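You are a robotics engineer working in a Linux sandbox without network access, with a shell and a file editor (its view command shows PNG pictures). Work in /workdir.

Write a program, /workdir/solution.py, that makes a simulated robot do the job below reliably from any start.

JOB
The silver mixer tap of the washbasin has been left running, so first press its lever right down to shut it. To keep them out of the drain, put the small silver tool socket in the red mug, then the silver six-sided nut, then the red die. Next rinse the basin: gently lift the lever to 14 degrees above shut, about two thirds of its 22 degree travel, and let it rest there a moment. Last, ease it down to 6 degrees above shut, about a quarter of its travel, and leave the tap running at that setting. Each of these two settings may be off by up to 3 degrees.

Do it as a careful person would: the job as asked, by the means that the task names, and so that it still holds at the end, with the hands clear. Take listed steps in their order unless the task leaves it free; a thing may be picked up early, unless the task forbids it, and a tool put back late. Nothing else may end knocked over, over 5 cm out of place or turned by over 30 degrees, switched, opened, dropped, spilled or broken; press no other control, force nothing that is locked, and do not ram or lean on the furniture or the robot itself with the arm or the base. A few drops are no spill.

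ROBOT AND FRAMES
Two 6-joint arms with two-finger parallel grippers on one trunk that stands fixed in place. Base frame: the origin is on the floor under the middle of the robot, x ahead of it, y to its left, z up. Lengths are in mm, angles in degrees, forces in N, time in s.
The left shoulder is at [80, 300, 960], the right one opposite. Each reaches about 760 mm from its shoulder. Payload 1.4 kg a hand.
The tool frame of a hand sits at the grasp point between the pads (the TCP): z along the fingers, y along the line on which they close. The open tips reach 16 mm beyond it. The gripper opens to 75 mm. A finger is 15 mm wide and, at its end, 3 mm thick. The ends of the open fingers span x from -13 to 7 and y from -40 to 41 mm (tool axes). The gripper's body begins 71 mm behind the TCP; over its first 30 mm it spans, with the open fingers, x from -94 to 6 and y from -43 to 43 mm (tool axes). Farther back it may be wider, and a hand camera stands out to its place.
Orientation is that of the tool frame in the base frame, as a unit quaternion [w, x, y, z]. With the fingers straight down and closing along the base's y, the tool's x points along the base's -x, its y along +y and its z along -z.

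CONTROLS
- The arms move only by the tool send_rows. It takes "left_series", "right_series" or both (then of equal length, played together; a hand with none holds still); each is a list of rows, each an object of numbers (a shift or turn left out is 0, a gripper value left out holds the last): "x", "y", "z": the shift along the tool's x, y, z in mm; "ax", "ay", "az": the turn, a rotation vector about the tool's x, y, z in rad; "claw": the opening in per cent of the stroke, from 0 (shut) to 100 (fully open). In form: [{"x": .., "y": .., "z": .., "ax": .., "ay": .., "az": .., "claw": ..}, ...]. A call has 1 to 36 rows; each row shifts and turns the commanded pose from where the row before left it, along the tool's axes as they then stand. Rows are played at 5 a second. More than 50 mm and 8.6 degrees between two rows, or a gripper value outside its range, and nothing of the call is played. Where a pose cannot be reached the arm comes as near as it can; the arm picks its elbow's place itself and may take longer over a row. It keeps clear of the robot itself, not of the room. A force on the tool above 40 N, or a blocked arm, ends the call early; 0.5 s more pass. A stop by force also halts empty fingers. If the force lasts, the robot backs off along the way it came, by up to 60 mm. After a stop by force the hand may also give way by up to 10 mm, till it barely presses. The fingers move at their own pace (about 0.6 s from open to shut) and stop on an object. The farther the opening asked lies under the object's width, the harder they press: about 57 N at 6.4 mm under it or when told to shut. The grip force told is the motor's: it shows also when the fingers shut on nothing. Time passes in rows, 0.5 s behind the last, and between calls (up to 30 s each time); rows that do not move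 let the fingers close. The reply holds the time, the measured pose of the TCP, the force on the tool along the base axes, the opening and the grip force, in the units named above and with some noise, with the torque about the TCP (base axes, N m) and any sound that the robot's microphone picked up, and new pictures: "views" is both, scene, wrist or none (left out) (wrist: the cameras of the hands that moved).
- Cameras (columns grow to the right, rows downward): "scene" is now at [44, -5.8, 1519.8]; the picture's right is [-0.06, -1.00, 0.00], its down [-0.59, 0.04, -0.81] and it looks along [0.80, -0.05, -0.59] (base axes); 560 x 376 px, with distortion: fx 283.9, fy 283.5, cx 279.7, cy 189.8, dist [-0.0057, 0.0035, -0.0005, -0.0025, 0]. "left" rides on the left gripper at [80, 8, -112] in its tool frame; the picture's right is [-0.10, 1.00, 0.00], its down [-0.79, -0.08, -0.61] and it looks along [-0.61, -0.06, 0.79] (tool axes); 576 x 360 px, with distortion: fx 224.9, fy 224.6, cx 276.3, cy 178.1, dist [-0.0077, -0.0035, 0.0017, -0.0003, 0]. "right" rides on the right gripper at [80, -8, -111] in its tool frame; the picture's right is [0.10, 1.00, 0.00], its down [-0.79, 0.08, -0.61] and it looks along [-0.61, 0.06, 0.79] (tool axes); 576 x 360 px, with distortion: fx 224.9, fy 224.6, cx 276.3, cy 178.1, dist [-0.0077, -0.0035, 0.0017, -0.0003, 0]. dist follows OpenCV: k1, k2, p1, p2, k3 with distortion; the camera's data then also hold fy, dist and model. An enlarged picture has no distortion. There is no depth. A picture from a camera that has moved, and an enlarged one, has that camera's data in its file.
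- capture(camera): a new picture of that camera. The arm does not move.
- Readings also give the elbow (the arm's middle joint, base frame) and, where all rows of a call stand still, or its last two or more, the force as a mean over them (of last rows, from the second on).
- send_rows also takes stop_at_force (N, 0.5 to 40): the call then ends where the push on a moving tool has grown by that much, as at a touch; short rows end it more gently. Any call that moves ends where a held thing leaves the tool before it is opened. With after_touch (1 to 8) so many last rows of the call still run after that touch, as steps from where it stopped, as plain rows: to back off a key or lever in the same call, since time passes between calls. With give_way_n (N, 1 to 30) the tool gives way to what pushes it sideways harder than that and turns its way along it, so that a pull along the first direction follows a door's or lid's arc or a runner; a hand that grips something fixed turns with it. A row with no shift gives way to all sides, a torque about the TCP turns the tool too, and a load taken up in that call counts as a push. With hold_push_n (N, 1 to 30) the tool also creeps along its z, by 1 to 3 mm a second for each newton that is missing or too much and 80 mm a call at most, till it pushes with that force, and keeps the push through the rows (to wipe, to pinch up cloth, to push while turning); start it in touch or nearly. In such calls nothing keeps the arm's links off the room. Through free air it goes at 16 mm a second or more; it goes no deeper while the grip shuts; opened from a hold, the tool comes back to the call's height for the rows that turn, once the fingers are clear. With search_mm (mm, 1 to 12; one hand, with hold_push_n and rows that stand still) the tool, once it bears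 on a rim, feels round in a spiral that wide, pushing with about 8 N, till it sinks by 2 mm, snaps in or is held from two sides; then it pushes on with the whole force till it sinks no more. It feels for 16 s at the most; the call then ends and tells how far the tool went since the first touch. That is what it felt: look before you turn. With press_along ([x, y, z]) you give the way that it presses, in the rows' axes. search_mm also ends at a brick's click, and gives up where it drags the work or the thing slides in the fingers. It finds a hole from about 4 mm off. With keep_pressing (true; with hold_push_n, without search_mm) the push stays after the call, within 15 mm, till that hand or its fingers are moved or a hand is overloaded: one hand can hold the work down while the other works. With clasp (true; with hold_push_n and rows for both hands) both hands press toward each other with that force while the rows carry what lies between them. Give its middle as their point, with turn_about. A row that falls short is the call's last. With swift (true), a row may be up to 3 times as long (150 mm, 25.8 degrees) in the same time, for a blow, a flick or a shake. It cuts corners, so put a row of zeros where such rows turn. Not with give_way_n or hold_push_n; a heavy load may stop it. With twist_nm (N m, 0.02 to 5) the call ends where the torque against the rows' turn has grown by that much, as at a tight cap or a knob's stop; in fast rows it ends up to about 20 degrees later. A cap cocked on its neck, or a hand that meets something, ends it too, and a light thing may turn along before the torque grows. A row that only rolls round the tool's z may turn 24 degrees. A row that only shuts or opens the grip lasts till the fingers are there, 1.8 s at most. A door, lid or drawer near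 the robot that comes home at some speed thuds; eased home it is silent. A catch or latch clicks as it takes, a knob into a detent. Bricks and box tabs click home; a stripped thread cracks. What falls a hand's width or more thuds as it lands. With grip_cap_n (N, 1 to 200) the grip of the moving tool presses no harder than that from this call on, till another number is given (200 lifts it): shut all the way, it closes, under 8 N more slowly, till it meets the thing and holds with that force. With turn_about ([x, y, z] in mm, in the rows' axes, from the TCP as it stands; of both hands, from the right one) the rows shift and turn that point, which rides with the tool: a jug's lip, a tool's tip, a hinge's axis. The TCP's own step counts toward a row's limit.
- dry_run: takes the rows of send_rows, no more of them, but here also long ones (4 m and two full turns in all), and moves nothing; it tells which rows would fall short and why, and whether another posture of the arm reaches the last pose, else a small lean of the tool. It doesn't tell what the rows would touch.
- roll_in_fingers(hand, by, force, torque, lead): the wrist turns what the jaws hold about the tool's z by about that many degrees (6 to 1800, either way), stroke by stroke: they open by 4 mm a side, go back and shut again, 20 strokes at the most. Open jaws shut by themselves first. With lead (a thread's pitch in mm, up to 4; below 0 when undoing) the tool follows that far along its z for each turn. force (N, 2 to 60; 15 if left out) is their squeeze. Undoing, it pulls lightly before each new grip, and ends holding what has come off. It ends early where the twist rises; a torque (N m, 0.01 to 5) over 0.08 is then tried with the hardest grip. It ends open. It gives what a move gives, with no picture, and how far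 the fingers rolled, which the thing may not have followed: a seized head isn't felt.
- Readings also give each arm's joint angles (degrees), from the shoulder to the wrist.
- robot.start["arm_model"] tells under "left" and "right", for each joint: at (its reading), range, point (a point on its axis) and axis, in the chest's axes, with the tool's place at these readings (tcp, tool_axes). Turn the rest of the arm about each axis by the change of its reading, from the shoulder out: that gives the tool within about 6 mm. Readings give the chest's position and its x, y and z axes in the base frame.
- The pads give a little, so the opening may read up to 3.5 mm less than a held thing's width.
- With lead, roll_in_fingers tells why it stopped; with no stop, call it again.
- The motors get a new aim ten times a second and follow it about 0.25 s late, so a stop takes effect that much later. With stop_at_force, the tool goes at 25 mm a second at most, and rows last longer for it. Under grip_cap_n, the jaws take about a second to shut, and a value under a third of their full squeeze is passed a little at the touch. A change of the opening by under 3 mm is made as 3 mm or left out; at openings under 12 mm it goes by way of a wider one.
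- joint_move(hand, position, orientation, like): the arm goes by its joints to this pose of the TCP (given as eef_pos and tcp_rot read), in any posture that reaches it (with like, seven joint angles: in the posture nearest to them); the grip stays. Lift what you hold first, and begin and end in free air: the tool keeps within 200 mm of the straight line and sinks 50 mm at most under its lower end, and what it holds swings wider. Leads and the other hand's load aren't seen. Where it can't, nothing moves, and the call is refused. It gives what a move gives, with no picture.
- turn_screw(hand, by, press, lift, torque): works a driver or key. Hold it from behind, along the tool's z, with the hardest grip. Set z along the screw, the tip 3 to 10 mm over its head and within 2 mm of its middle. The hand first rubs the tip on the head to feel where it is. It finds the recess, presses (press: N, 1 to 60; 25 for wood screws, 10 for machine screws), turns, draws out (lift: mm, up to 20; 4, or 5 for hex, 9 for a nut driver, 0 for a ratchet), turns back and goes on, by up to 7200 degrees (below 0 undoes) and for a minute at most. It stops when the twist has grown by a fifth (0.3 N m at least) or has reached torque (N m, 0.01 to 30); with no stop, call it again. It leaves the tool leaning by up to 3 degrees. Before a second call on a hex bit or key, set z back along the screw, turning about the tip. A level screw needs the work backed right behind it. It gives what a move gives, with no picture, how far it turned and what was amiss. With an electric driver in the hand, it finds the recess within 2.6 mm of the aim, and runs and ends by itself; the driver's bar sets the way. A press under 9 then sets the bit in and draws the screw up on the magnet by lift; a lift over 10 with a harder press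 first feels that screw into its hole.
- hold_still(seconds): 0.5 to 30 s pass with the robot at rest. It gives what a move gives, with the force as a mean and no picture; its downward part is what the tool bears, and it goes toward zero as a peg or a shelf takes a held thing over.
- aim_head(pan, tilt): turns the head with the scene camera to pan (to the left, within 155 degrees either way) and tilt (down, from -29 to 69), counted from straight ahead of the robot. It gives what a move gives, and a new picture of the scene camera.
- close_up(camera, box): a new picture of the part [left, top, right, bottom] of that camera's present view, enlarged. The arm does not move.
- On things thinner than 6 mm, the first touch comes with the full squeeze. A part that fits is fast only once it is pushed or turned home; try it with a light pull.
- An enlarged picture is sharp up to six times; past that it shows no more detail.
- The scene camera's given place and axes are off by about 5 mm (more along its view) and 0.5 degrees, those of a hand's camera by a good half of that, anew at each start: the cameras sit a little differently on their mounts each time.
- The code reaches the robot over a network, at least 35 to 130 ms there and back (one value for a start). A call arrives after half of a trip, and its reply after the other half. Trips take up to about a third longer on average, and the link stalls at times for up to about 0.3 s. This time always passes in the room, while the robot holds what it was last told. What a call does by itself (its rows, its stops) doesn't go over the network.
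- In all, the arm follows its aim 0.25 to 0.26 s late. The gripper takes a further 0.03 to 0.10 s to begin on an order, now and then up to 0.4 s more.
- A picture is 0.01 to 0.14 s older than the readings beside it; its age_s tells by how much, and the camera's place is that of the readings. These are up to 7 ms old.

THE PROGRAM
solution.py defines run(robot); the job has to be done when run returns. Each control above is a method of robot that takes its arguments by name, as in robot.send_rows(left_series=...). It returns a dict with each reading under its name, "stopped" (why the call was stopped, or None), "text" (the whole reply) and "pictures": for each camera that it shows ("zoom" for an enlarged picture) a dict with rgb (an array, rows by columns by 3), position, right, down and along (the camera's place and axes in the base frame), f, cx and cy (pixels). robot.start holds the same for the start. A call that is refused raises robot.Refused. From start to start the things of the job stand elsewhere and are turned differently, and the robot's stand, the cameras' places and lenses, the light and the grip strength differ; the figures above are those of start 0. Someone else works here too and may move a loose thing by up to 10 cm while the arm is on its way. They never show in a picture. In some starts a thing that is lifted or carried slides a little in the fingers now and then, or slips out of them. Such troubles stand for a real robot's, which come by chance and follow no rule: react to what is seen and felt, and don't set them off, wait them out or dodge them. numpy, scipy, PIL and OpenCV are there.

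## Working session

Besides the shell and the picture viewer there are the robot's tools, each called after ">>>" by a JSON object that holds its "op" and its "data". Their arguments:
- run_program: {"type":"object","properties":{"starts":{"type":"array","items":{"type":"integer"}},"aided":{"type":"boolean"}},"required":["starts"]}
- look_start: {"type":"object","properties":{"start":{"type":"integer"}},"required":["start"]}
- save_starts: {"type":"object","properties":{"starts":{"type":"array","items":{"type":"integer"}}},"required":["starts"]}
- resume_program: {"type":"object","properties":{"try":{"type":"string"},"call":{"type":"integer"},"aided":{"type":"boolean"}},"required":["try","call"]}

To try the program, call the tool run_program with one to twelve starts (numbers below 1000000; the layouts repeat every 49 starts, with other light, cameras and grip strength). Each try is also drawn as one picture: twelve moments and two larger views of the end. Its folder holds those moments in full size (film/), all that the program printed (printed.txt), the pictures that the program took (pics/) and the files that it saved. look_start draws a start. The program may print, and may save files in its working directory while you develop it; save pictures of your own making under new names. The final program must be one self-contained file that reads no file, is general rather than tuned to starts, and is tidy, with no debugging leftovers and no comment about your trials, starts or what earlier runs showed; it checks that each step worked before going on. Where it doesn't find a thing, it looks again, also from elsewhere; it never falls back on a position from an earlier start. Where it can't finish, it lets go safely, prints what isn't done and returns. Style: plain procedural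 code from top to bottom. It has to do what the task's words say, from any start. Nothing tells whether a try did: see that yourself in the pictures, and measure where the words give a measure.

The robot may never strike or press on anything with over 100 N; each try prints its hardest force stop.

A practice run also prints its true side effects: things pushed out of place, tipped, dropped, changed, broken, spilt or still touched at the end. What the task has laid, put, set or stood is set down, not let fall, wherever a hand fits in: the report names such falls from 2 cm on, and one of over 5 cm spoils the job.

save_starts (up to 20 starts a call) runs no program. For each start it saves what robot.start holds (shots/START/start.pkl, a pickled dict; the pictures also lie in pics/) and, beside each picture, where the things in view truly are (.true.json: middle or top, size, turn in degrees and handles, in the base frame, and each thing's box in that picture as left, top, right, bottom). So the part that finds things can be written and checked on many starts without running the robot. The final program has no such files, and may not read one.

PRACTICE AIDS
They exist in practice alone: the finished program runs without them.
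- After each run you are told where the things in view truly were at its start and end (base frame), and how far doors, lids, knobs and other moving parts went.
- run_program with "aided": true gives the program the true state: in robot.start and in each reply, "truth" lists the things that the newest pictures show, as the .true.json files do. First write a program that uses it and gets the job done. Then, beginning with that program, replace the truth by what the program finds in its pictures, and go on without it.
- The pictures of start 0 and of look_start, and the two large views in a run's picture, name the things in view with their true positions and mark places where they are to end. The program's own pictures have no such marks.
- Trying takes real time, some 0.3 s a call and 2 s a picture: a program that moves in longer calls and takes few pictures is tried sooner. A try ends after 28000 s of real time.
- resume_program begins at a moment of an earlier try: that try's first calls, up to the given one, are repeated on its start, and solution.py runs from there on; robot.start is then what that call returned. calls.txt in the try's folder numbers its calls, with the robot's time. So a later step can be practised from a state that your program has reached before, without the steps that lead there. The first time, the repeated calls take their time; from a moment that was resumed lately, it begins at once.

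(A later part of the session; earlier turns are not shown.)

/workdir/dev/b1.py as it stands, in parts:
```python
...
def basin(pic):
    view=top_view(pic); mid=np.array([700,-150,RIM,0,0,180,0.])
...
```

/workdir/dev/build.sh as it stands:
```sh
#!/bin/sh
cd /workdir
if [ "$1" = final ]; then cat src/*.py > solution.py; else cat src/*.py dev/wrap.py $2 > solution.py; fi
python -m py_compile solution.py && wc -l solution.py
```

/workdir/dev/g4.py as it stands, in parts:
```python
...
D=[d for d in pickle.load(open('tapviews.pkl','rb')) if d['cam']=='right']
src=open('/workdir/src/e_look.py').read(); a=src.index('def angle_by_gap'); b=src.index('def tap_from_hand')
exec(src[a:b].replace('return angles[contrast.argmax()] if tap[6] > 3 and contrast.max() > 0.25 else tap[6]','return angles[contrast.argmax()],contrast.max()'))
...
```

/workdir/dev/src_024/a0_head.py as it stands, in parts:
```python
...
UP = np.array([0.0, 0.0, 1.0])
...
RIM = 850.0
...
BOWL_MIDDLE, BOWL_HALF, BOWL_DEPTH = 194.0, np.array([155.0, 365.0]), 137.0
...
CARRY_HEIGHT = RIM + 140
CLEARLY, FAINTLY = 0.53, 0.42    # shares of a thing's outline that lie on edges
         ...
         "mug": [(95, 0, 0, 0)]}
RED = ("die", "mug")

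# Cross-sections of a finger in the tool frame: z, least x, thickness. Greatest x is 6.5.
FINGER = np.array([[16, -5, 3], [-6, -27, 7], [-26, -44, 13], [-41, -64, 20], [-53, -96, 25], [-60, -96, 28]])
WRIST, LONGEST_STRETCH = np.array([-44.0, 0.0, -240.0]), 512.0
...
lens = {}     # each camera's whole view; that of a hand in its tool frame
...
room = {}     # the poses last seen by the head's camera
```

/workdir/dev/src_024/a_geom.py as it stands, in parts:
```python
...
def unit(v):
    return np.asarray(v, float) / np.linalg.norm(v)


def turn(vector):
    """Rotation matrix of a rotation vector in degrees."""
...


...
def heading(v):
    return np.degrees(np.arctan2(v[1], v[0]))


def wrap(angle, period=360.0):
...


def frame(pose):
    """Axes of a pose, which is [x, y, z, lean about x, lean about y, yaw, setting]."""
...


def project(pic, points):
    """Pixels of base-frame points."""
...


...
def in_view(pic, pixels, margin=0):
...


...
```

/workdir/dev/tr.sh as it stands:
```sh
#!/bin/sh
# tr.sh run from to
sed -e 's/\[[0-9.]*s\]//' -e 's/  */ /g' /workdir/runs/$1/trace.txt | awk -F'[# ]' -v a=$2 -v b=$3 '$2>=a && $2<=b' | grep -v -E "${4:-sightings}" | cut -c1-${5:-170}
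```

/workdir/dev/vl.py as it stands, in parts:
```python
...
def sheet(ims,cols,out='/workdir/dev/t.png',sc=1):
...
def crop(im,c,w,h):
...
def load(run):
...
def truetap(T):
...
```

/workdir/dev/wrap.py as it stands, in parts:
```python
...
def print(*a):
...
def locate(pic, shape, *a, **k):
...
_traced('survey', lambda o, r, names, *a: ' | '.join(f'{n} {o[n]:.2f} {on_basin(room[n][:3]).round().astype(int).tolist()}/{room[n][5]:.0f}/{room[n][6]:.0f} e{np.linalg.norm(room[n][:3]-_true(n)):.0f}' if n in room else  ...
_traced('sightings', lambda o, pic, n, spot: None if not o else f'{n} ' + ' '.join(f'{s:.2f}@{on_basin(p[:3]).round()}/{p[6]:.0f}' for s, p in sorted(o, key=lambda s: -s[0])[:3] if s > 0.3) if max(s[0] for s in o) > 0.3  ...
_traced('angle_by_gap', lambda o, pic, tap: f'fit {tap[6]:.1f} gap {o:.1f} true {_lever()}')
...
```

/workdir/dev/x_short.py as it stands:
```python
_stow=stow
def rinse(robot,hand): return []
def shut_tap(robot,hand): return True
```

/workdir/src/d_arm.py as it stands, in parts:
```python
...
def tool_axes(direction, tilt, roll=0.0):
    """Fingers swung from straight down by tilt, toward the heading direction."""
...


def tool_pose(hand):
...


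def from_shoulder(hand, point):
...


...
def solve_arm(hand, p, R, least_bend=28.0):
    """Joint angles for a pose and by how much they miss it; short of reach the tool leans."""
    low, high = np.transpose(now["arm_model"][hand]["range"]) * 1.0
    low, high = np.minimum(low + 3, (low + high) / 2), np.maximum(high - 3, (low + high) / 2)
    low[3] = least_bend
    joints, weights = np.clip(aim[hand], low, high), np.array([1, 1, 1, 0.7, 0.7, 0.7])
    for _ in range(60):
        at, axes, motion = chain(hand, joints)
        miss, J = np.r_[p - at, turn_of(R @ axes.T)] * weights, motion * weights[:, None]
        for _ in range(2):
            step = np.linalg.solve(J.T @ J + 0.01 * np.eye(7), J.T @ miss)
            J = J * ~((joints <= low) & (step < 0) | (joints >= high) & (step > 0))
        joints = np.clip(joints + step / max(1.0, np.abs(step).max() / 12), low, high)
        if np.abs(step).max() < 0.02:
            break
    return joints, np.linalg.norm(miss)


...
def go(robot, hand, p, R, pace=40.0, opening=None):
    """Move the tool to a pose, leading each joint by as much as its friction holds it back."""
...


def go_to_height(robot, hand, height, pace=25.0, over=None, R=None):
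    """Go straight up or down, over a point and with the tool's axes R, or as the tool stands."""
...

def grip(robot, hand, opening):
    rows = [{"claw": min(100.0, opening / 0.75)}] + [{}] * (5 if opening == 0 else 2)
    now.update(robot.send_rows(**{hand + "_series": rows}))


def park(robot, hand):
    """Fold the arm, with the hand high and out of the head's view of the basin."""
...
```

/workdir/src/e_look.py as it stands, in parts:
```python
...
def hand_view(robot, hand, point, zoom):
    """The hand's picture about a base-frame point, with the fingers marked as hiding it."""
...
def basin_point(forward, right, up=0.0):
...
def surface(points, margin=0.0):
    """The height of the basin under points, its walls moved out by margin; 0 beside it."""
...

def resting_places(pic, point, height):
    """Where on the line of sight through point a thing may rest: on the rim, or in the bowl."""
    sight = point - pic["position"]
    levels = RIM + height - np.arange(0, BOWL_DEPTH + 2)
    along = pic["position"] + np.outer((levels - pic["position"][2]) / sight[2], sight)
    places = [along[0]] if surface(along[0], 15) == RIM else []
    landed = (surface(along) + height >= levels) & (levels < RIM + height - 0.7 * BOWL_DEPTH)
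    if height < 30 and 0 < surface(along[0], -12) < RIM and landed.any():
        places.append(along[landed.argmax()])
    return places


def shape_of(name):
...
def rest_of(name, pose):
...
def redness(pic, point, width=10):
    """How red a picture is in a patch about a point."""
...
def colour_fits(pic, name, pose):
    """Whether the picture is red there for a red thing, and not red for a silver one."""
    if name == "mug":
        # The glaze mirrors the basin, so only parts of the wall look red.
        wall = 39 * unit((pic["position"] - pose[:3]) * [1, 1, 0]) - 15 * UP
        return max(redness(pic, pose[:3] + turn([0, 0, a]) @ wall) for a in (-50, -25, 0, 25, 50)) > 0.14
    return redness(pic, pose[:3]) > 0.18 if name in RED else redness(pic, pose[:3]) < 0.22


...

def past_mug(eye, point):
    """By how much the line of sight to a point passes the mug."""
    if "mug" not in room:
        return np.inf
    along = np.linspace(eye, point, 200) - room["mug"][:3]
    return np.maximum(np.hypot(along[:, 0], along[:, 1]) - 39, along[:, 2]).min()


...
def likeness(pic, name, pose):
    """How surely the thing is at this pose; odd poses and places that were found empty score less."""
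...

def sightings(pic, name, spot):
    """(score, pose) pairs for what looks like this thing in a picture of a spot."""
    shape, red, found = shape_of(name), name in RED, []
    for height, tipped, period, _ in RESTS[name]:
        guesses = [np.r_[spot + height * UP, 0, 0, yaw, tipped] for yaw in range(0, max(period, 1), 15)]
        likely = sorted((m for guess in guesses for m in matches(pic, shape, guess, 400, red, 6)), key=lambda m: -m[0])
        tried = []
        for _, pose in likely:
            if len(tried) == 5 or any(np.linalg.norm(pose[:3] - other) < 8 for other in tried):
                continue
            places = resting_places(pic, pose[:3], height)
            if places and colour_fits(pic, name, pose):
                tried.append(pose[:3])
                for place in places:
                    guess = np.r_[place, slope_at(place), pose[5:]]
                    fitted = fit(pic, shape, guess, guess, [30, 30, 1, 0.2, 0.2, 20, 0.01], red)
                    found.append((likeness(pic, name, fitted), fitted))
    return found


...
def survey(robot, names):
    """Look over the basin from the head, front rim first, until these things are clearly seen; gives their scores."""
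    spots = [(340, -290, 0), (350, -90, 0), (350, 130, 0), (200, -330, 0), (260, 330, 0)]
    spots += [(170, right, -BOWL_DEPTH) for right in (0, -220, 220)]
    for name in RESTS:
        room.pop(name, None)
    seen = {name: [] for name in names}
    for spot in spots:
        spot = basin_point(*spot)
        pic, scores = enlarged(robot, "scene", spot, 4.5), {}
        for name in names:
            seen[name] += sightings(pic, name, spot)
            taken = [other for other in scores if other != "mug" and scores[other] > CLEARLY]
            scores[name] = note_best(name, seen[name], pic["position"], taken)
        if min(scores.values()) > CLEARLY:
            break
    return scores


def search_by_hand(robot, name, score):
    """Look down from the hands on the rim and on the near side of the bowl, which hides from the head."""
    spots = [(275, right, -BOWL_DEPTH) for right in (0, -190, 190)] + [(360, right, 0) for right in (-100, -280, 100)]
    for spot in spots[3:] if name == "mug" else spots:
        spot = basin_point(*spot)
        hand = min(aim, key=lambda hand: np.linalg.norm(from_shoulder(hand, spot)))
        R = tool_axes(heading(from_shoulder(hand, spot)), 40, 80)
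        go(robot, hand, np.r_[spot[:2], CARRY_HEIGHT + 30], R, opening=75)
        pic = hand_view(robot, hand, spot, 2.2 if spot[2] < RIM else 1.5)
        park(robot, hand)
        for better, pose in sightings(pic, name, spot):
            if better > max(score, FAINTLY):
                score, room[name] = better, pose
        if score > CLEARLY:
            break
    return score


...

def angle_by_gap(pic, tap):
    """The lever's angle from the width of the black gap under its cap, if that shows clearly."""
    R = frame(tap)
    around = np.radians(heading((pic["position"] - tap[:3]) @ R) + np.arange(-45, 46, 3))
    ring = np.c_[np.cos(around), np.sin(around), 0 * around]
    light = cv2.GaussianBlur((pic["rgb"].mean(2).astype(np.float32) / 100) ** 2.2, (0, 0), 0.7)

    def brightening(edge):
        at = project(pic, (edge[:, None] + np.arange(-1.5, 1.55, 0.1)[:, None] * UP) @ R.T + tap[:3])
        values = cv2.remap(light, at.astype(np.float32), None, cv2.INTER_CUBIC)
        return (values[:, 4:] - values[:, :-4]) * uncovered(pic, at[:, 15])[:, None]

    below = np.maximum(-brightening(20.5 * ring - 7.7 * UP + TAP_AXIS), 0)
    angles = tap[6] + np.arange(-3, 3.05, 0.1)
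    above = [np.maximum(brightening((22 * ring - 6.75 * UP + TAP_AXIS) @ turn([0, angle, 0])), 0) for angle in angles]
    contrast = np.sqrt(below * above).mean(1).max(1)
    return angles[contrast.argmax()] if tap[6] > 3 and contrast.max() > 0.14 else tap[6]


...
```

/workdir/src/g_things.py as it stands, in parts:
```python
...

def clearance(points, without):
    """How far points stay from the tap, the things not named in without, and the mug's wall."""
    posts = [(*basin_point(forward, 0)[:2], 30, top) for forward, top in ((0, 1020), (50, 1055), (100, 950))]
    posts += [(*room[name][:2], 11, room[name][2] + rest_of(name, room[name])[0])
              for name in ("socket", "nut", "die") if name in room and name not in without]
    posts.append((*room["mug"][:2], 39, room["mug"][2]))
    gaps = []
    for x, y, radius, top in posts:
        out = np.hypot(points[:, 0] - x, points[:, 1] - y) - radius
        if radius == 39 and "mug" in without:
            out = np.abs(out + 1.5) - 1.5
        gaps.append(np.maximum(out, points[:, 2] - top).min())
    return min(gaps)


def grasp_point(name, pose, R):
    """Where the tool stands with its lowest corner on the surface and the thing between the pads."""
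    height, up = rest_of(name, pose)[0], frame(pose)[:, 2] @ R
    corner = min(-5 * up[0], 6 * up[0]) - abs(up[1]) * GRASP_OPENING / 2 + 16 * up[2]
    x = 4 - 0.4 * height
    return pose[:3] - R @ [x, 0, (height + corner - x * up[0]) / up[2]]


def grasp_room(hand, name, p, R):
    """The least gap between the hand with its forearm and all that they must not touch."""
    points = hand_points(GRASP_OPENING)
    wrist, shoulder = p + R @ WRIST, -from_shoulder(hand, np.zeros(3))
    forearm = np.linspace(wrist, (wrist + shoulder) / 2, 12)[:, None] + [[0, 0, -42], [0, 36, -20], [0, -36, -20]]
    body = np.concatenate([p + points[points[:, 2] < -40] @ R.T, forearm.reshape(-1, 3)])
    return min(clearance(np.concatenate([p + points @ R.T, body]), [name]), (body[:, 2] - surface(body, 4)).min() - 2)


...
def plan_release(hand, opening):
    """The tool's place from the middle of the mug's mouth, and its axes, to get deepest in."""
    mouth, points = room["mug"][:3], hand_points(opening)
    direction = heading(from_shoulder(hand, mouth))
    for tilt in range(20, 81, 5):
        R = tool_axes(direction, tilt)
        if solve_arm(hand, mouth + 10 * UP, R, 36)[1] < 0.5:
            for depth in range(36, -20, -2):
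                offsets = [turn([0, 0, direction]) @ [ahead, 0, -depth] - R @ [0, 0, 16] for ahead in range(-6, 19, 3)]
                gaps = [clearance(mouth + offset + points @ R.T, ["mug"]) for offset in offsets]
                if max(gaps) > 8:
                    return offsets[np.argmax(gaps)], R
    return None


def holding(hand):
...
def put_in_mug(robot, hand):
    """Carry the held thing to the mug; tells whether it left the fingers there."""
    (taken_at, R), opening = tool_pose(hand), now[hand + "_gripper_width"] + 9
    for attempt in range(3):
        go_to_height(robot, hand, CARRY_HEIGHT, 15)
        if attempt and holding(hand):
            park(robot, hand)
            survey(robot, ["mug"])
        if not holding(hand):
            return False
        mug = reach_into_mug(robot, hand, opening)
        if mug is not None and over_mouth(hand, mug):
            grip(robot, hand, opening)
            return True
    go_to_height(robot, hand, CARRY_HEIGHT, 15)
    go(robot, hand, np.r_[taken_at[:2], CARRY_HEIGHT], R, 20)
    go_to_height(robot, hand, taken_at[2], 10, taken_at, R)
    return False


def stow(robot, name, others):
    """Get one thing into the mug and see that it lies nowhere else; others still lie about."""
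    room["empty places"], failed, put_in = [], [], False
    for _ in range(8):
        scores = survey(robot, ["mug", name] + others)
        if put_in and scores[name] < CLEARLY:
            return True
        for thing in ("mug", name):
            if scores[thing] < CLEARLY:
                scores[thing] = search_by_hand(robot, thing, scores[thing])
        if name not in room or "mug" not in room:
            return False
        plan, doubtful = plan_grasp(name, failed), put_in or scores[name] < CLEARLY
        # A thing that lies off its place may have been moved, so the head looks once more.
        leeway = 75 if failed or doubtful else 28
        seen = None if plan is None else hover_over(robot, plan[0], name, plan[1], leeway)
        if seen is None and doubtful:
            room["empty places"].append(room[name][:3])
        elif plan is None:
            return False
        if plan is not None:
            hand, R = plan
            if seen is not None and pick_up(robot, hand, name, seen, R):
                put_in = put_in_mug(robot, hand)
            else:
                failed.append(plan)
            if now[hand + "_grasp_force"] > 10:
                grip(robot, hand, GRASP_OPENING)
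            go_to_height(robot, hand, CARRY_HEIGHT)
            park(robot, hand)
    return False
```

```bash
cd /workdir && cut -c1-260 runs/029_start0/trace.txt | tail -22; grep range runs/029_start0/trace.txt; grep -h "out of reach" runs/02[24]*/trace.txt | wc -l
```

```text
#13 t24 go right [ 380. -380. 1060.] err [-1.1  0.3  1.7] lean 0 q4 116 F [2.7, 0.1, 2.3] [0.0s]
#14 t25 go right [ 480. -330. 1000.] err [ 1.8  0.  -4.4] lean 1 q4 85 F [-6.8, -1.2, -3.5] [0.0s]
REF done after limit+joint_move [ 1.8  0.  -4.4] [-0.1  0.   0.   0.2 -0.4 -0.2 -0.3]
#15 t28 go left [ 343.6  360.3 1010. ] err [-1.2 -1.1  2.4] lean 1 q4 143 F [1.7, -0.2, 2.1] [0.0s]
#16 t30 go right [ 343.6 -360.3 1010. ] err [-2.3  1.1  3.5] lean 1 q4 143 F [2.3, 0.3, 2.0] [0.0s]
#19 t35 go right [ 345.7 -348.9 1010. ] err [-0.6  0.7 -2.3] lean 1 q4 142 F [-1.9, -0.6, 1.7] [0.0s]
#20 t36 go left [ 340.9  371.6 1010. ] err [ 0.3 -0.6 -2.9] lean 1 q4 142 F [-1.4, -2.2, 0.7] [0.0s]
#21 t36 tap_from_head [ 883.5 -201.4  986.4    0.1    0.   181.4   20.9] true [873.0, -200.0, 985.0] 20.0 s0.59 [0.2s]
#22 t37 go right [ 380. -380. 1060.] err [-3.   1.5 -4.4] lean 1 q4 115 F [-2.6, 1.3, -3.0] [0.0s]
#23 t39 go right [ 480. -330. 1000.] err [-3.1  1.4 -2.3] lean 0 q4 85 F [-7.3, -0.2, -4.0] [0.0s]
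REF done again [-3.1  1.4 -2.3] [-0.  -1.3  0.   1.6 -0.7 -0.3 -0.4]
#24 t40 go right [ 515.4 -360.8  951.4] err [-2.1  0.6 -0.6] lean 0 q4 42 F [-6.3, 2.1, -3.2] [0.0s]
#25 t45 go right [ 515.4 -360.8  811.4] err [ 9.  -0.4 54. ] lean 4 q4 72 F [-1.8, -0.4, 22.2] [0.0s]
#26 t47 go right [ 515.4 -360.8  951.4] err [ 0.9  0.1 -0.3] lean 1 q4 42 F [-5.1, -0.4, -0.6] [0.0s]
#27 t49 go right [ 380. -380. 1060.] err [0.6 0.6 0.5] lean 1 q4 116 F [2.2, -0.2, 2.0] [0.0s]
#28 t51 go right [ 480. -330. 1000.] err [ 1.1 -1.1 -2.9] lean 0 q4 85 F [-5.4, 0.0, -2.3] [0.0s]
REF done after force [ 1.1 -1.1 -2.9] [-0.3 -0.2  0.   0.3 -0.4 -0.3 -0.3]
jm done [-0.2 -0.2  0.   0.3 -0.3 -0.2 -0.2]
#30 t53 go right [ 380. -380. 1060.] err [-0.9 -0.6  2.6] lean 1 q4 116 F [2.0, 0.7, 3.1] [0.0s]
#31 t55 go right [ 480. -330. 1000.] err [ 0.7  0.  -3.4] lean 0 q4 85 F [-4.7, 0.3, -3.1] [0.0s]
REF done after joint_move [ 0.7  0.  -3.4] [-0.2 -0.6  0.   0.9 -0.9 -0.2 -0.5]
The job is done.
range [[-148.0, 173.0], [-88.0, 118.0], [0.0, 0.0], [2.0, 175.0], [-88.0, 88.0], [2.0, 178.0], [-118.0, 118.0]]
0
```

```bash
cd /workdir && sed -i 's/np.minimum(low + 3, (low + high) \/ 2), np.maximum(high - 3, (low + high) \/ 2)/np.minimum(low + 7, (low + high) \/ 2), np.maximum(high - 7, (low + high) \/ 2)/' src/d_arm.py && grep -n "low + 7" src/d_arm.py; grep -E "survey|tap_from_head" runs/028_start35/trace.txt | cut -c1-230; cat > dev/g35.py <<'E'
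exec(open('/workdir/dev/vl.py').read())
L=pickle.load(open('/workdir/runs/028_start35/log.pkl','rb'))
T={}
for n,k,o in L[::-1]: T.update({t['name']:t for t in o.get('truth',[])})
for n in ('mug','dice','nut','socket','tap lever'): print(n,T.get(n))
E
python dev/g35.py; ls runs/028_start35 | grep -v dbg
```

```text
41:    low, high = np.minimum(low + 7, (low + high) / 2), np.maximum(high - 7, (low + high) / 2)
#11 t16 tap_from_head [ 861.3 -268.7  986.3    0.1   -0.   175.2   19.3] true [852.0, -276.0, 985.0] 20.0 s0.57 [0.2s]
#21 t16 survey mug 0.73 [329, -341, 94]/-0/0 e49 | socket 0.71 [364, -180, 12]/-0/0 e10 | nut 0.67 [374, -223, 3]/14/-0 e10 | die MISSING [3.8s]
#53 t50 survey mug 0.74 [330, -341, 94]/-0/0 e48 | socket MISSING | nut 0.68 [374, -224, 3]/14/-0 e10 | die MISSING [4.1s]
#61 t50 survey mug 0.74 [330, -341, 94]/-0/0 e49 | nut 0.68 [374, -223, 3]/14/-0 e10 | die MISSING [2.7s]
#90 t85 survey mug 0.74 [330, -341, 94]/-0/0 e49 | nut MISSING | die MISSING [2.7s]
#98 t85 survey mug 0.74 [330, -341, 94]/-0/0 e49 | die MISSING [0.9s]
mug {'name': 'mug', 'centre': [557.0, 108.0, 898.0], 'size': [117.0, 78.0, 95.0], 'yaw': 85.0, 'tilt': 0, 'foot_top_z': [850.0, 945.0], 'handles': [[561.0, 159.0, 904.0]]}
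dice {'name': 'dice', 'centre': [624.0, 121.0, 858.0], 'size': [16.0, 16.0, 16.0], 'yaw': -41.0, 'tilt': 0, 'foot_top_z': [850.0, 866.0]}
nut {'name': 'nut', 'centre': [502.0, -23.0, 854.0], 'size': [19.0, 16.0, 8.0], 'yaw': 104.0, 'tilt': 0, 'foot_top_z': [850.0, 858.0]}
socket {'name': 'socket', 'centre': [508.0, -67.0, 863.0], 'size': [17.0, 17.0, 26.0], 'yaw': 55.0, 'tilt': 0, 'foot_top_z': [850.0, 876.0]}
tap lever {'name': 'tap lever', 'centre': [838.0, -275.0, 1001.0], 'handles': [[790.0, -271.0, 1037.0]], 'moves': 'turns', 'axis': [0.08, 1.0, 0.0], 'pivot': [852.0, -276.0, 985.0], 'now': 20.0, 'shut_open': [0.0, 22.0]}
calls.txt
film
film.png
log.pkl
pics
printed.txt
solution.py
trace.txt
```

>>> {"op": "look_start", "data": {"start": 35}}

```text
time_s: 0.0
left_eef_pos: [392.9, 300.2, 891.5]
left_tcp_rot: [-0.007, 0.004, 1.0, 0.005]
left_ft_force: [-0.1, -0.6, 0.0]
left_wrist_torque: [0.04, 0.0, 0.0]
left_gripper_width: 74.9
left_grasp_force: 0.1
left_joint angles: [0.3, 26.3, 0.0, 92.6, 61.9, 90.6, -0.2]
left_elbow: [197.0, 299.0, 1197.0]
right_eef_pos: [397.2, -303.0, 884.4]
right_tcp_rot: [0.001, 0.001, 1.0, -0.003]
right_ft_force: [0.1, -0.5, -0.6]
right_wrist_torque: [-0.02, -0.03, 0.01]
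right_gripper_width: 74.9
right_grasp_force: 0.0
right_joint angles: [-0.3, 26.8, 0.0, 93.3, 59.8, 90.4, -0.2]
right_elbow: [199.0, -301.1, 1195.9]
chest position: [0.2, -0.1, 960.2]
chest axes: [[1.0, 0.0, 0.0], [0.0, 1.0, 0.0], [0.0, 0.0, 1.0]]
head pan, tilt: [10.3, 40.7]
pictures: runs/030_start35/pics/000_scene.png, runs/030_start35/pics/000_right.png, runs/030_start35/pics/000_left.png
```

View /workdir/runs/028_start35/film.png

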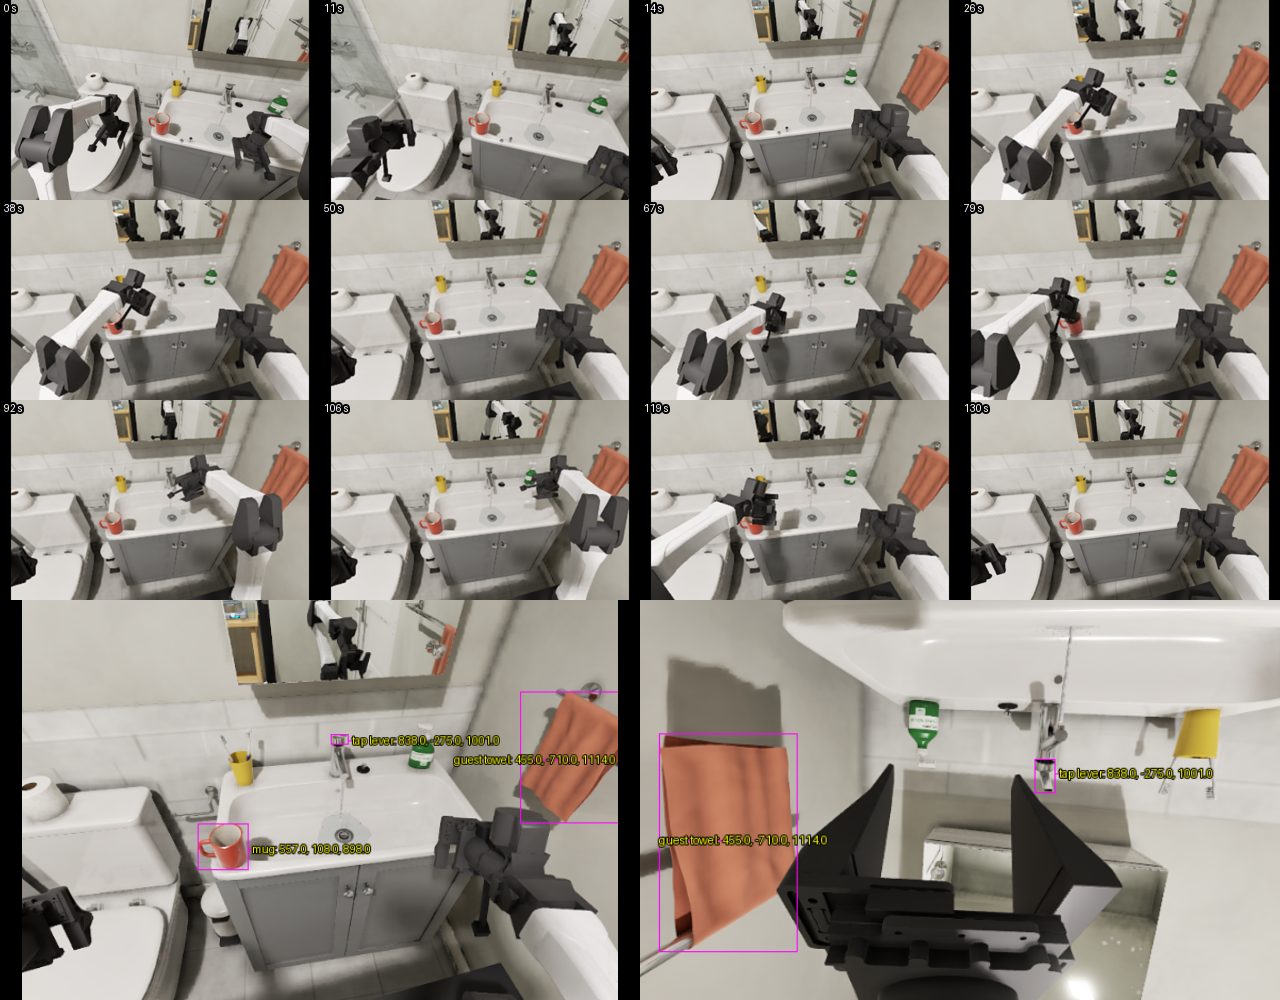

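```bash
cd /workdir && python - <<'E'
def sub(p,a,b,n=1):
    s=open(p).read(); assert s.count(a)>=1,(p,a); assert n==0 or s.count(a)==n,(p,a,s.count(a)); open(p,'w').write(s.replace(a,b))
e='src/e_look.py'; g='src/g_things.py'; d='src/d_arm.py'
sub(e,'def resting_places(pic, point, height):','def resting_places(pic, point, height, margin):')
sub(e,'surface(along[0], 15) == RIM','surface(along[0], margin) == RIM')
sub(e,'''def sightings(pic, name, spot):
    """(score, pose) pairs for what looks like this thing in a picture of a spot."""''','''def sightings(pic, name, spot, margin):
    """(score, pose) pairs for what looks like this thing in a picture of a spot, within margin of the basin."""''')
sub(e,'resting_places(pic, pose[:3], height)','resting_places(pic, pose[:3], height, margin)')
sub(e,'''                    found.append((likeness(pic, name, fitted), fitted))
''','''                    if name == "mug":
                        fitted[5] = handle_heading(pic, fitted[:3])
                    found.append((likeness(pic, name, fitted), fitted))
''')
sub(e,'seen[name] += sightings(pic, name, spot)','seen[name] += sightings(pic, name, spot, 15)')
sub(e,'''def past_mug(eye, point):
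    """By how much the line of sight to a point passes the mug."""
    if "mug" not in room:
        return np.inf
    along = np.linspace(eye, point, 200) - room["mug"][:3]
    return np.maximum(np.hypot(along[:, 0], along[:, 1]) - 39, along[:, 2]).min()
''','''def past_posts(points, posts):
    """How far points stay from upright posts, each given by the middle of its top and its radius."""
    return min(np.maximum(np.hypot(*(points - top).T[:2]) - radius, points[:, 2] - top[2]).min()
               for top, radius in posts)


def handle_posts():
    return [(room["mug"][:3] + frame(room["mug"]) @ point + 8 * UP, 8) for point in HANDLE]


def past_mug(eye, point):
    """By how much the line of sight to a point passes the mug."""
    if "mug" not in room:
        return np.inf
    return past_posts(np.linspace(eye, point, 200), [(room["mug"][:3], MUG_RADIUS)] + handle_posts())


def handle_heading(pic, mouth):
    """The heading at which the mug's handle best accounts for the red beside its wall."""
    def votes(angle):
        return sum(np.clip(redness(pic, point, 6) - 0.14, -0.1, 0.1) for point in mouth + HANDLE @ turn([0, 0, -angle])
                   if past_posts(np.linspace(pic["position"], 2 * point - pic["position"], 400), [(mouth, 43)]) > 0)

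    angles = np.arange(0, 360, 6)
    scores = np.array([votes(angle) for angle in angles])
    return angles[np.argmax(np.roll(scores, -1) + scores + np.roll(scores, 1))]
''')
sub(e,'wall = 39 * unit','wall = MUG_RADIUS * unit')
s=open(e).read()
a=s.index('def search_by_hand'); b=s.index('def angle_by_gap')
s=s[:a]+'''def thing_in(pic, name, expected, within):
    """A thing's pose in a hand's picture, near the expected one, or None."""
    sight, period = unit(expected[:3] - pic["position"]), rest_of(name, expected)[2]
    guesses = [expected + np.r_[sight * depth * within, 0, 0, yaw, 0]
               for depth in (0, -0.3, 0.3, -0.6, 0.6) for yaw in ((0, -12, 12) if period else (0,))]
    doubt = [min(within / 2, 18)] * 3 + [2.5, 2.5, 10, 0.01]
    resting = np.r_[expected[:3], room[name][3:5], expected[5:]]
    pose, score = locate(pic, shape_of(name), guesses, within, resting, doubt, name in RED, keep=6)
    return pose if score > (FAINTLY if within > 30 else 0.33) and colour_fits(pic, name, pose) else None


def thing_from_hand(robot, hand, name, expected, within):
    """Look at a thing from the hand; gives its pose as that camera has it, or None."""
    p, R = tool_pose(hand)
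    middle, size = (expected[:3] - 25 * UP, 70) if name == "mug" else (expected[:3], 20)
    distance = np.linalg.norm(p + R @ lens[hand]["position"] - middle)
    pic = hand_view(robot, hand, middle, np.clip(0.8 * distance / (within + size), 1.1, 3))
    return thing_in(pic, name, expected, within)


def search_by_hand(robot, name, score):
    """Look down from the hands: behind the mug and into the bowl, which hide from the head, and on the rim."""
    spots, by_mug = [basin_point(360, right) for right in (-100, -280, 100)], name != "mug" and "mug" in room
    if by_mug:
        behind = room["mug"][:2] + 90 * unit(room["mug"][:2] - lens["scene"]["position"][:2])
        spots = [np.r_[behind, RIM]] + [basin_point(275, right, -BOWL_DEPTH) for right in (0, -190, 190)] + spots
    for spot in spots:
        hand = min(aim, key=lambda hand: np.linalg.norm(from_shoulder(hand, spot)))
        R = tool_axes(heading(from_shoulder(hand, spot)), 40, 80)
        go(robot, hand, np.r_[spot[:2], CARRY_HEIGHT + 30], R, opening=75)
        pic = hand_view(robot, hand, spot, 2.2 if spot[2] < RIM else 1.5)
        park(robot, hand)
        # The mug, where it shows, ties this picture to what the head saw.
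        if by_mug and in_view(pic, project(pic, room["mug"][:3])):
            mug = thing_in(pic, "mug", room["mug"], 55)
            pic["position"] += 0 if mug is None else (room["mug"] - mug)[:3]
        for better, pose in sightings(pic, name, spot, 30):
            if better > max(score, FAINTLY):
                score, room[name] = better, pose
        if score > CLEARLY:
            break
    return score


'''+s[b:]
open(e,'w').write(s)
sub('src/a0_head.py','''RED = ("die", "mug")
''','''RED = ("die", "mug")
MUG_RADIUS = 39.0
HANDLE = np.array([[50, 0, -15], [62, 0, -22], [71, 0, -41], [62, 0, -60]])    # from the middle of the mug's mouth
''')
s=open(g).read()
a=s.index('def clearance'); b=s.index('def grasp_point')
s=s[:a]+'''def clearance(points, without):
    """How far points stay from the tap and the things, but for the one named; of the mug, its wall remains."""
    posts = [(basin_point(forward, 0, top), 30) for forward, top in ((0, 170), (50, 205), (100, 100))]
    posts += [(room[name][:3] + rest_of(name, room[name])[0] * UP, 11)
              for name in ("socket", "nut", "die") if name in room and name != without]
    x, y, above = (points - room["mug"][:3]).T
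    outside = np.hypot(x, y) - MUG_RADIUS
    beside = np.maximum(outside, -3 - outside) if without == "mug" else outside
    return min(past_posts(points, posts + handle_posts()), np.maximum(beside, above).min())


'''+s[b:]
open(g,'w').write(s)
sub(g,'body]), [name])','body]), name)')
sub(g,'points @ R.T, ["mug"])','points @ R.T, "mug")')
sub(g,'go_to_height(robot, hand, CARRY_HEIGHT, 15)','lift(robot, hand, 15)',2)
sub(g,'go_to_height(robot, hand, CARRY_HEIGHT)','lift(robot, hand)')
sub(d,'''def grip(robot''','''def lift(robot, hand, pace=25.0):
    """Raise the tool straight up to carrying height."""
    return any(go_to_height(robot, hand, CARRY_HEIGHT, pace) for _ in range(3))


def grip(robot''')
sub(g,'room["empty places"], failed, put_in = [], [], False','room["empty places"], failed, put_in, set_back = [], [], False, 0')
sub(g,'''                put_in = put_in_mug(robot, hand)
''','''                put_in = put_in_mug(robot, hand)
                set_back += holding(hand) and not put_in
''')
sub(g,'''        if name not in room or "mug" not in room:
''','''        if name not in room or "mug" not in room or set_back == 2:
''')
sub('dev/wrap.py','lambda o, pic, n, spot:','lambda o, pic, n, spot, m:')
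E
grep -n "39" src/*.py | grep -v BASIN
cat > dev/hnd.py <<'E'
exec(open('/workdir/dev/vl.py').read())
import re
ims=[]
for r in sorted(glob.glob('/workdir/runs/02[248]*')):
    V=load(r.split('/')[-1]); T=V[0]['T']; room.clear(); room['tap']=truetap(T); room['empty places']=[]
    for v in V:
        if v['cam']=='scene' and v['zoom'] and in_view(v['pic'],project(v['pic'],np.array(T['mug']['centre'])),40):
            t=time.time(); s=sightings(v['pic'],'mug',basin_point(340,-290),15); t=time.time()-t
            if s:
                sc,p=max(s,key=lambda a:a[0]); print(r[-12:],round(sc,2),p[5],v['T']['mug']['yaw'],len(s),round(t,2))
                im=v['pic']['rgb'].copy()
                for q in project(v['pic'],p[:3]+HANDLE@frame(p).T): cv2.circle(im,tuple(np.int32(q)),2,(0,255,0),-1)
                ims.append(crop(im,project(v['pic'],p[:3]-40*UP),250,230)); break
    del V
sheet(ims[:10],5)
E
python dev/hnd.py
```

```text
src/a0_head.py:34:MUG_RADIUS = 39.0
src/b_shapes.py:56:    return np.concatenate([tube(eye, 39, -92, -0.5, 0.5, 0, 14), arc(36.4, -1, n=32),
src/b_shapes.py:57:                           arc(39, -0.5, facing + 1.4, facing + 2 * np.pi - 1.4)])
/022_start50 0.7 90.0 86.0 1 0.05
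/022_start53 0.68 96.0 93.0 2 0.06
/022_start56 0.73 96.0 93.0 3 0.08
/022_start59 0.75 96.0 92.0 3 0.07
/022_start61 0.69 90.0 85.0 2 0.06
/022_start66 0.73 90.0 89.0 3 0.08
/022_start68 0.72 96.0 94.0 3 0.08
/022_start72 0.77 102.0 97.0 4 0.1
024_start104 0.72 96.0 92.0 3 0.08
024_start106 0.74 96.0 91.0 4 0.09
024_start107 0.74 90.0 87.0 3 0.07
024_start111 0.69 84.0 85.0 2 0.06
024_start113 0.74 96.0 93.0 4 0.1
024_start116 0.74 90.0 88.0 5 0.12
024_start118 0.72 96.0 93.0 4 0.1
024_start120 0.69 84.0 84.0 2 0.06
024_start122 0.73 90.0 87.0 3 0.08
024_start124 0.74 90.0 89.0 3 0.08
024_start125 0.66 90.0 86.0 3 0.08
024_start126 0.7 84.0 84.0 2 0.07
/028_start35 0.73 90.0 85.0 3 0.08
/028_start37 0.7 54.0 50.0 3 0.09
```

View /workdir/dev/t.png

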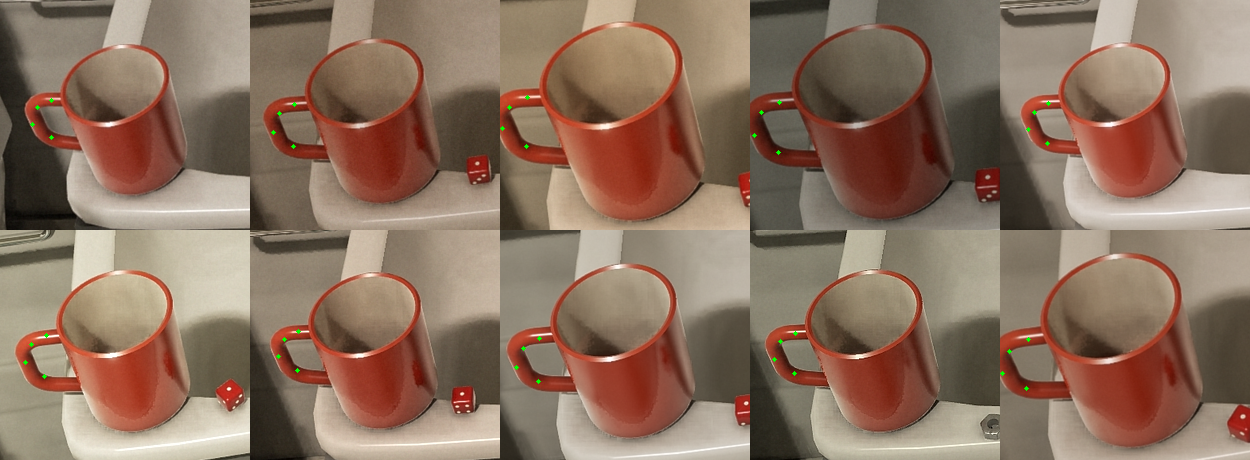

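```bash
cd /workdir && sed -i 's/\[\[50, 0, -15\], \[62, 0, -22\], \[71, 0, -41\], \[62, 0, -60\]\]/[[50, 0, -13], [64, 0, -18], [72, 0, -41], [64, 0, -66]]/' src/a0_head.py && sed -i 's/tube(eye, 39, /tube(eye, MUG_RADIUS, /; s/arc(39, /arc(MUG_RADIUS, /' src/b_shapes.py && dev/build.sh dev dev/x_short.py
```

```text
1297 solution.py
```

>>> {"op": "run_program", "data": {"starts": [35,37,84], "aided": true}}

```text
start 35: the program ran to its end; ended at 167 s after 160 calls; force stops 0; side effects: none; picture: runs/031_start35/film.png
truly, at the start (base frame, mm): tap lever middle [838.0, -275.0, 1001.0], turned to 20.0 degrees (shut 0.0, open 22.0); socket middle [508.0, -67.0, 863.0], turned 55.0 degrees; mug middle [557.0, 108.0, 898.0], turned 85.0 degrees; nut middle [502.0, -23.0, 854.0], turned 104.0 degrees; dice middle [624.0, 121.0, 858.0], turned -41.0 degrees
truly, at the end (base frame, mm): tap lever middle [838.0, -275.0, 1001.0], turned to 20.0 degrees (shut 0.0, open 22.0); socket middle [539.0, 91.0, 864.0], turned 20.0 degrees; mug middle [552.0, 109.0, 898.0], turned 93.0 degrees; nut middle [568.0, 82.0, 864.0], turned 140.0 degrees; guest towel middle [455.0, -710.0, 1114.0], its own corners [[381.0, -714.0, 987.0], [539.0, -733.0, 993.0], [522.0, -704.0, 991.0], [364.0, -691.0, 1000.0]], 7% lying open
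truly, parts that move: tap lever turns from 0 (shut) to 22 (open) degrees: 20 at the start, 20 to 20 on the way, 20 at the end; left vanity unit door turns from 0 (shut) to 108 (open) degrees: 0 at the start, 0 to 0 on the way, 0 at the end
#116 t118 pick_up ==> False [0.4s]
The job is done.

start 37: the program ran to its end; ended at 115 s after 105 calls; force stops 0; side effects: none; picture: runs/031_start37/film.png
truly, at the start (base frame, mm): tap lever middle [546.0, -669.0, 1001.0], turned to 20.0 degrees (shut 0.0, open 22.0); socket middle [396.0, -299.0, 863.0], turned -133.0 degrees; mug middle [534.0, -194.0, 898.0], turned 50.0 degrees; nut middle [426.0, -278.0, 854.0], turned -130.0 degrees; dice middle [467.0, -245.0, 858.0], turned 157.0 degrees; plug middle [496.0, -756.0, 863.0], turned -130.0 degrees; soap dispenser middle [360.0, -916.0, 918.0], turned -150.0 degrees; soap dispenser pump middle [368.0, -911.0, 1008.0], slid to -0.0 (shut 0.0, open 13.0); guest towel middle [-16.0, -806.0, 1114.0], its own corners [[-79.0, -768.0, 987.0], [40.0, -873.0, 993.0], [42.0, -840.0, 991.0], [-80.0, -739.0, 1000.0]], 7% lying open; right vanity unit door middle [155.0, -600.0, 461.0], turned to 0.0 degrees (shut 0.0, open 108.0)
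truly, at the end (base frame, mm): tap lever middle [546.0, -669.0, 1001.0], turned to 20.0 degrees (shut 0.0, open 22.0); mug middle [534.0, -194.0, 898.0], turned 50.0 degrees; plug middle [496.0, -756.0, 863.0], turned -130.0 degrees; guest towel middle [-16.0, -806.0, 1114.0], its own corners [[-79.0, -768.0, 987.0], [40.0, -873.0, 993.0], [42.0, -840.0, 991.0], [-80.0, -739.0, 1000.0]], 7% lying open; soap dispenser pump middle [368.0, -911.0, 1008.0], slid to -0.0 (shut 0.0, open 13.0); soap dispenser middle [360.0, -916.0, 918.0], turned -150.0 degrees
truly, parts that move: tap lever turns from 0 (shut) to 22 (open) degrees: 20 at the start, 20 to 20 on the way, 20 at the end; soap dispenser pump slides from 0 (shut) to 13 (open) mm: -0 at the start, -0 to -0 on the way, -0 at the end; right vanity unit door turns from 0 (shut) to 108 (open) degrees: 0 at the start, 0 to 0 on the way, 0 at the end; left vanity unit door turns from 0 (shut) to 108 (open) degrees: 0 at the start, 0 to 0 on the way, 0 at the end
The job is done.

start 84: the program ran to its end; ended at 131 s after 128 calls; force stops 0; side effects: none; picture: runs/031_start84/film.png
truly, at the start (base frame, mm): tap lever middle [838.0, -275.0, 1001.0], turned to 20.0 degrees (shut 0.0, open 22.0); socket middle [508.0, -67.0, 863.0], turned 55.0 degrees; mug middle [557.0, 108.0, 898.0], turned 85.0 degrees; nut middle [502.0, -23.0, 854.0], turned 104.0 degrees; dice middle [624.0, 121.0, 858.0], turned -41.0 degrees
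truly, at the end (base frame, mm): tap lever middle [838.0, -275.0, 1001.0], turned to 20.0 degrees (shut 0.0, open 22.0); socket middle [570.0, 85.0, 864.0], turned 91.0 degrees; mug middle [556.0, 108.0, 898.0], turned 87.0 degrees; nut middle [536.0, 93.0, 864.0], turned 174.0 degrees; guest towel middle [455.0, -710.0, 1114.0], its own corners [[381.0, -714.0, 987.0], [539.0, -733.0, 993.0], [522.0, -704.0, 991.0], [364.0, -691.0, 1000.0]], 7% lying open
truly, parts that move: tap lever turns from 0 (shut) to 22 (open) degrees: 20 at the start, 20 to 20 on the way, 20 at the end; left vanity unit door turns from 0 (shut) to 108 (open) degrees: 0 at the start, 0 to 0 on the way, 0 at the end
The job is done.
```

```bash
cd /workdir && dev/tr.sh 031_start35 96 160 sightings 190 | head -70; grep -E "plan_grasp die|search_by" runs/031_start84/trace.txt
```

```text
#100 t88 survey mug 0.74 [327, -343, 94]/90/0 e49 | die MISSING 
#101 t97 go left [ 648.8 118.3 1020. ] err [ 0.8 -0.2 -0.1] lean 0 q4 28 F [6.5, -1.8, 2.5] 
#103 t101 go left [ 347.7 338. 1010. ] err [-1.2 -2.6 3.9] lean 1 q4 143 F [-0.6, -0.3, -0.2] 
#103 t101 search_by_hand die 0.72 [ 265.9 -385.6 6.4] true [ 266.4 -370. 6.5] 
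#103 t101 plan_grasp die left swing -14 tilt 39 lean -18 gap 1 
#104 t108 go left [576.4 204.8 990. ] err [ 0.8 0.2 -0.5] lean 0 q4 39 F [-4.9, 0.0, -1.9] 
#105 t108 thing_from_hand die [ -9.2 -10.8 -8.8 -0.3 0.2 52.6 0. ] in tool [ 25. -3.6 163.9] w 34.0 s0.88 
#106 t109 go left [611.3 133.6 990. ] err [-1.4 -1. 1.9] lean 5 q4 28 F [-6.8, 0.8, -2.2] 
#107 t111 go left [611.3 133.6 927.1] err [ 1.5 0.6 -1.9] lean 0 q4 31 F [1.7, 0.6, 1.5] 
#108 t111 thing_from_hand die [-6.8 -7.3 -3.2 2.4 -1.1 58.9 0. ] in tool [32.4 20.5 59.6] w 34.0 s0.86 
#109 t112 go left [613.2 137.7 900.4] err [-0.9 1.3 -3.8] lean 1 q4 40 F [7.8, -1.9, 0.9] 
#110 t112 thing_from_hand die [-7. -6.6 -1.6 0.7 -0.6 56.5 0. ] in tool [13.8 8.1 38.5] w 34.0 s0.82 
#111 t114 go left [613.3 138. 868.7] err [ 2.7 -1.5 2.8] lean 0 q4 48 F [9.4, -2.1, 0.6] 
#112 t114 thing_from_hand die [-8.4 -6.3 -2.6 -0.4 -0.1 54.7 0. ] in tool [ 6.2 0.4 16.1] w 34.0 s0.77 
#113 t115 go left [616. 136.5 889.5] err [0.6 1. 2. ] lean 0 q4 40 F [-12.9, 2.2, -2.1] 
#114 t116 go left [609.7 139.1 867.4] err [ 2.2 -1.8 2. ] lean 1 q4 51 F [15.1, -3.2, 0.4] 
#115 t116 thing_from_hand die [-8.5 -6.6 -2.9 -0.5 0.2 54.7 0. ] in tool [ 1.8 1. 16.8] w 34.0 s0.76 
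#116 t118 grip left 0 -> 0.0 40.2 N at [609.9 137.8 868.9] 
#116 t118 pick_up ==> False 
#117 t120 grip left 34 -> 34.0 0.0 N at [610. 137.9 868.9] 
#118 t122 go left [610. 137.9 929.5] err [0.8 2.3 1.5] lean 0 q4 31 F [-7.5, 0.7, -1.5] 
#119 t123 go left [610. 137.9 990. ] err [-0.6 0.3 2.5] lean 5 q4 28 F [-0.5, 0.0, -1.6] 
#120 t126 go left [ 347.7 338. 1010. ] err [ 1.2 -1.9 6.4] lean 1 q4 143 F [1.5, -1.0, 1.9] 
#128 t126 survey mug 0.73 [329, -344, 94]/96/0 e49 | die MISSING 
#129 t132 go left [ 647.2 119.9 1020. ] err [-2.1 0.1 -1.4] lean 0 q4 28 F [0.2, 1.0, 1.1] 
#131 t136 go left [ 347.7 338. 1010. ] err [-0.9 1.3 6.4] lean 1 q4 143 F [1.4, -0.1, 2.9] 
#131 t136 search_by_hand die 0.75 [ 265.8 -385.8 6.5] true [ 266.4 -370. 6.5] 
#131 t136 plan_grasp die left swing -42 tilt 46 lean -9 gap 1 
#132 t142 go left [588.3 225.6 990. ] err [-1.3 -0.5 2.3] lean 1 q4 28 F [-8.7, -0.5, -2.0] 
#133 t142 thing_from_hand die [-13. -5.8 -6. 0.1 0.3 50.4 0. ] in tool [ 37.7 -8.3 166.5] w 33.7 s0.79 
#134 t144 go left [609.5 139.4 990. ] err [ 0.3 -0.5 0.3] lean 4 q4 28 F [-1.3, 0.3, 1.0] 
#135 t145 go left [609.5 139.4 926.9] err [ -2.1 0.3 -11.6] lean 1 q4 36 F [-2.1, 0.1, -0.7] 
#136 t145 thing_from_hand die [-5.9 -9.2 -4.9 0.5 0.3 55.2 0. ] in tool [29.9 15. 55.3] w 33.7 s0.79 
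#137 t146 go left [616.6 136.1 895.1] err [ 0. -0.1 1.6] lean 0 q4 40 F [-0.1, 1.2, 2.0] 
#138 t146 thing_from_hand die [ -4.8 -12.6 -5.5 0.3 0.5 57.1 0. ] in tool [22.5 4.5 39.9] w 33.7 s0.76 
#139 t148 go left [617.7 132.7 861.5] err [-0.9 0. 1.9] lean 0 q4 46 F [0.1, 0.8, 2.3] 
#140 t148 thing_from_hand die [ -3.8 -12.9 -6.2 -0.3 1.1 52.9 0. ] in tool [ 0.8 1.7 15.4] w 33.7 s0.75 
#141 t151 grip left 0 -> 14.9 53.1 N at [616.8 132.8 862.7] 
#141 t151 pick_up ==> True 
#142 t152 go left [616.8 132.8 926.4] err [1.5 3. 1.9] lean 1 q4 28 F [-5.8, 2.1, -0.3] 
#143 t154 go left [616.8 132.8 990. ] err [-1.1 0. 1.4] lean 6 q4 28 F [5.2, -0.4, 0.3] 
#144 t156 go left [ 560.3 99.5 1005.3] err [-2.6 -0.1 -3.4] lean 0 q4 28 F [8.4, -3.1, 2.7] 
#145 t156 thing_from_hand mug [-7.3 -2.1 -4.1 0.9 0.5 96. 0. ] in tool [34.5 -3.6 50.2] w 14.9 s0.70 
#146 t157 go left [553.1 97.4 971.2] err [ 0. -0.5 -0.2] lean 0 q4 48 F [7.4, -3.5, 4.6] 
#147 t157 thing_from_hand mug [-3.7 -7.7 -6. 1.2 1.9 95.9 0. ] in tool [12.1 -3.2 29.6] w 14.9 s0.61 
#148 t159 go left [556.6 91.8 931.1] err [-1.5 0.8 5.5] lean 0 q4 57 F [0.2, 0.5, -0.2] 
#149 t159 thing_from_hand mug [-2.7 -9.4 -5.4 1.7 2.4 95.9 0. ] in tool [-3.6 -1.4 -1.7] w 14.9 s0.44 
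#150 t161 grip left 24 -> 23.8 0.1 N at [554.9 92.1 936.7] 
#150 t161 put_in_mug ==> True 
#151 t162 go left [554.9 92.1 990. ] err [ 0.3 1.9 -1.1] lean 0 q4 36 F [-7.5, 3.5, -3.8] 
#152 t165 go left [ 347.7 338. 1010. ] err [ 2.2 -1.7 5.6] lean 1 q4 143 F [0.7, -0.3, 1.4] 
#160 t165 survey mug 0.74 [329, -344, 94]/96/0 e49 | die MISSING 
#160 t165 stow ==> True 
#99 t100 search_by_hand die 0.75 [ 260.1 -380.3    8.7] true [ 253.5 -379.1    8.8] [0.2s]
#99 t100 plan_grasp die left swing -14 tilt 39 lean -18 gap 2 [3.3s]
```

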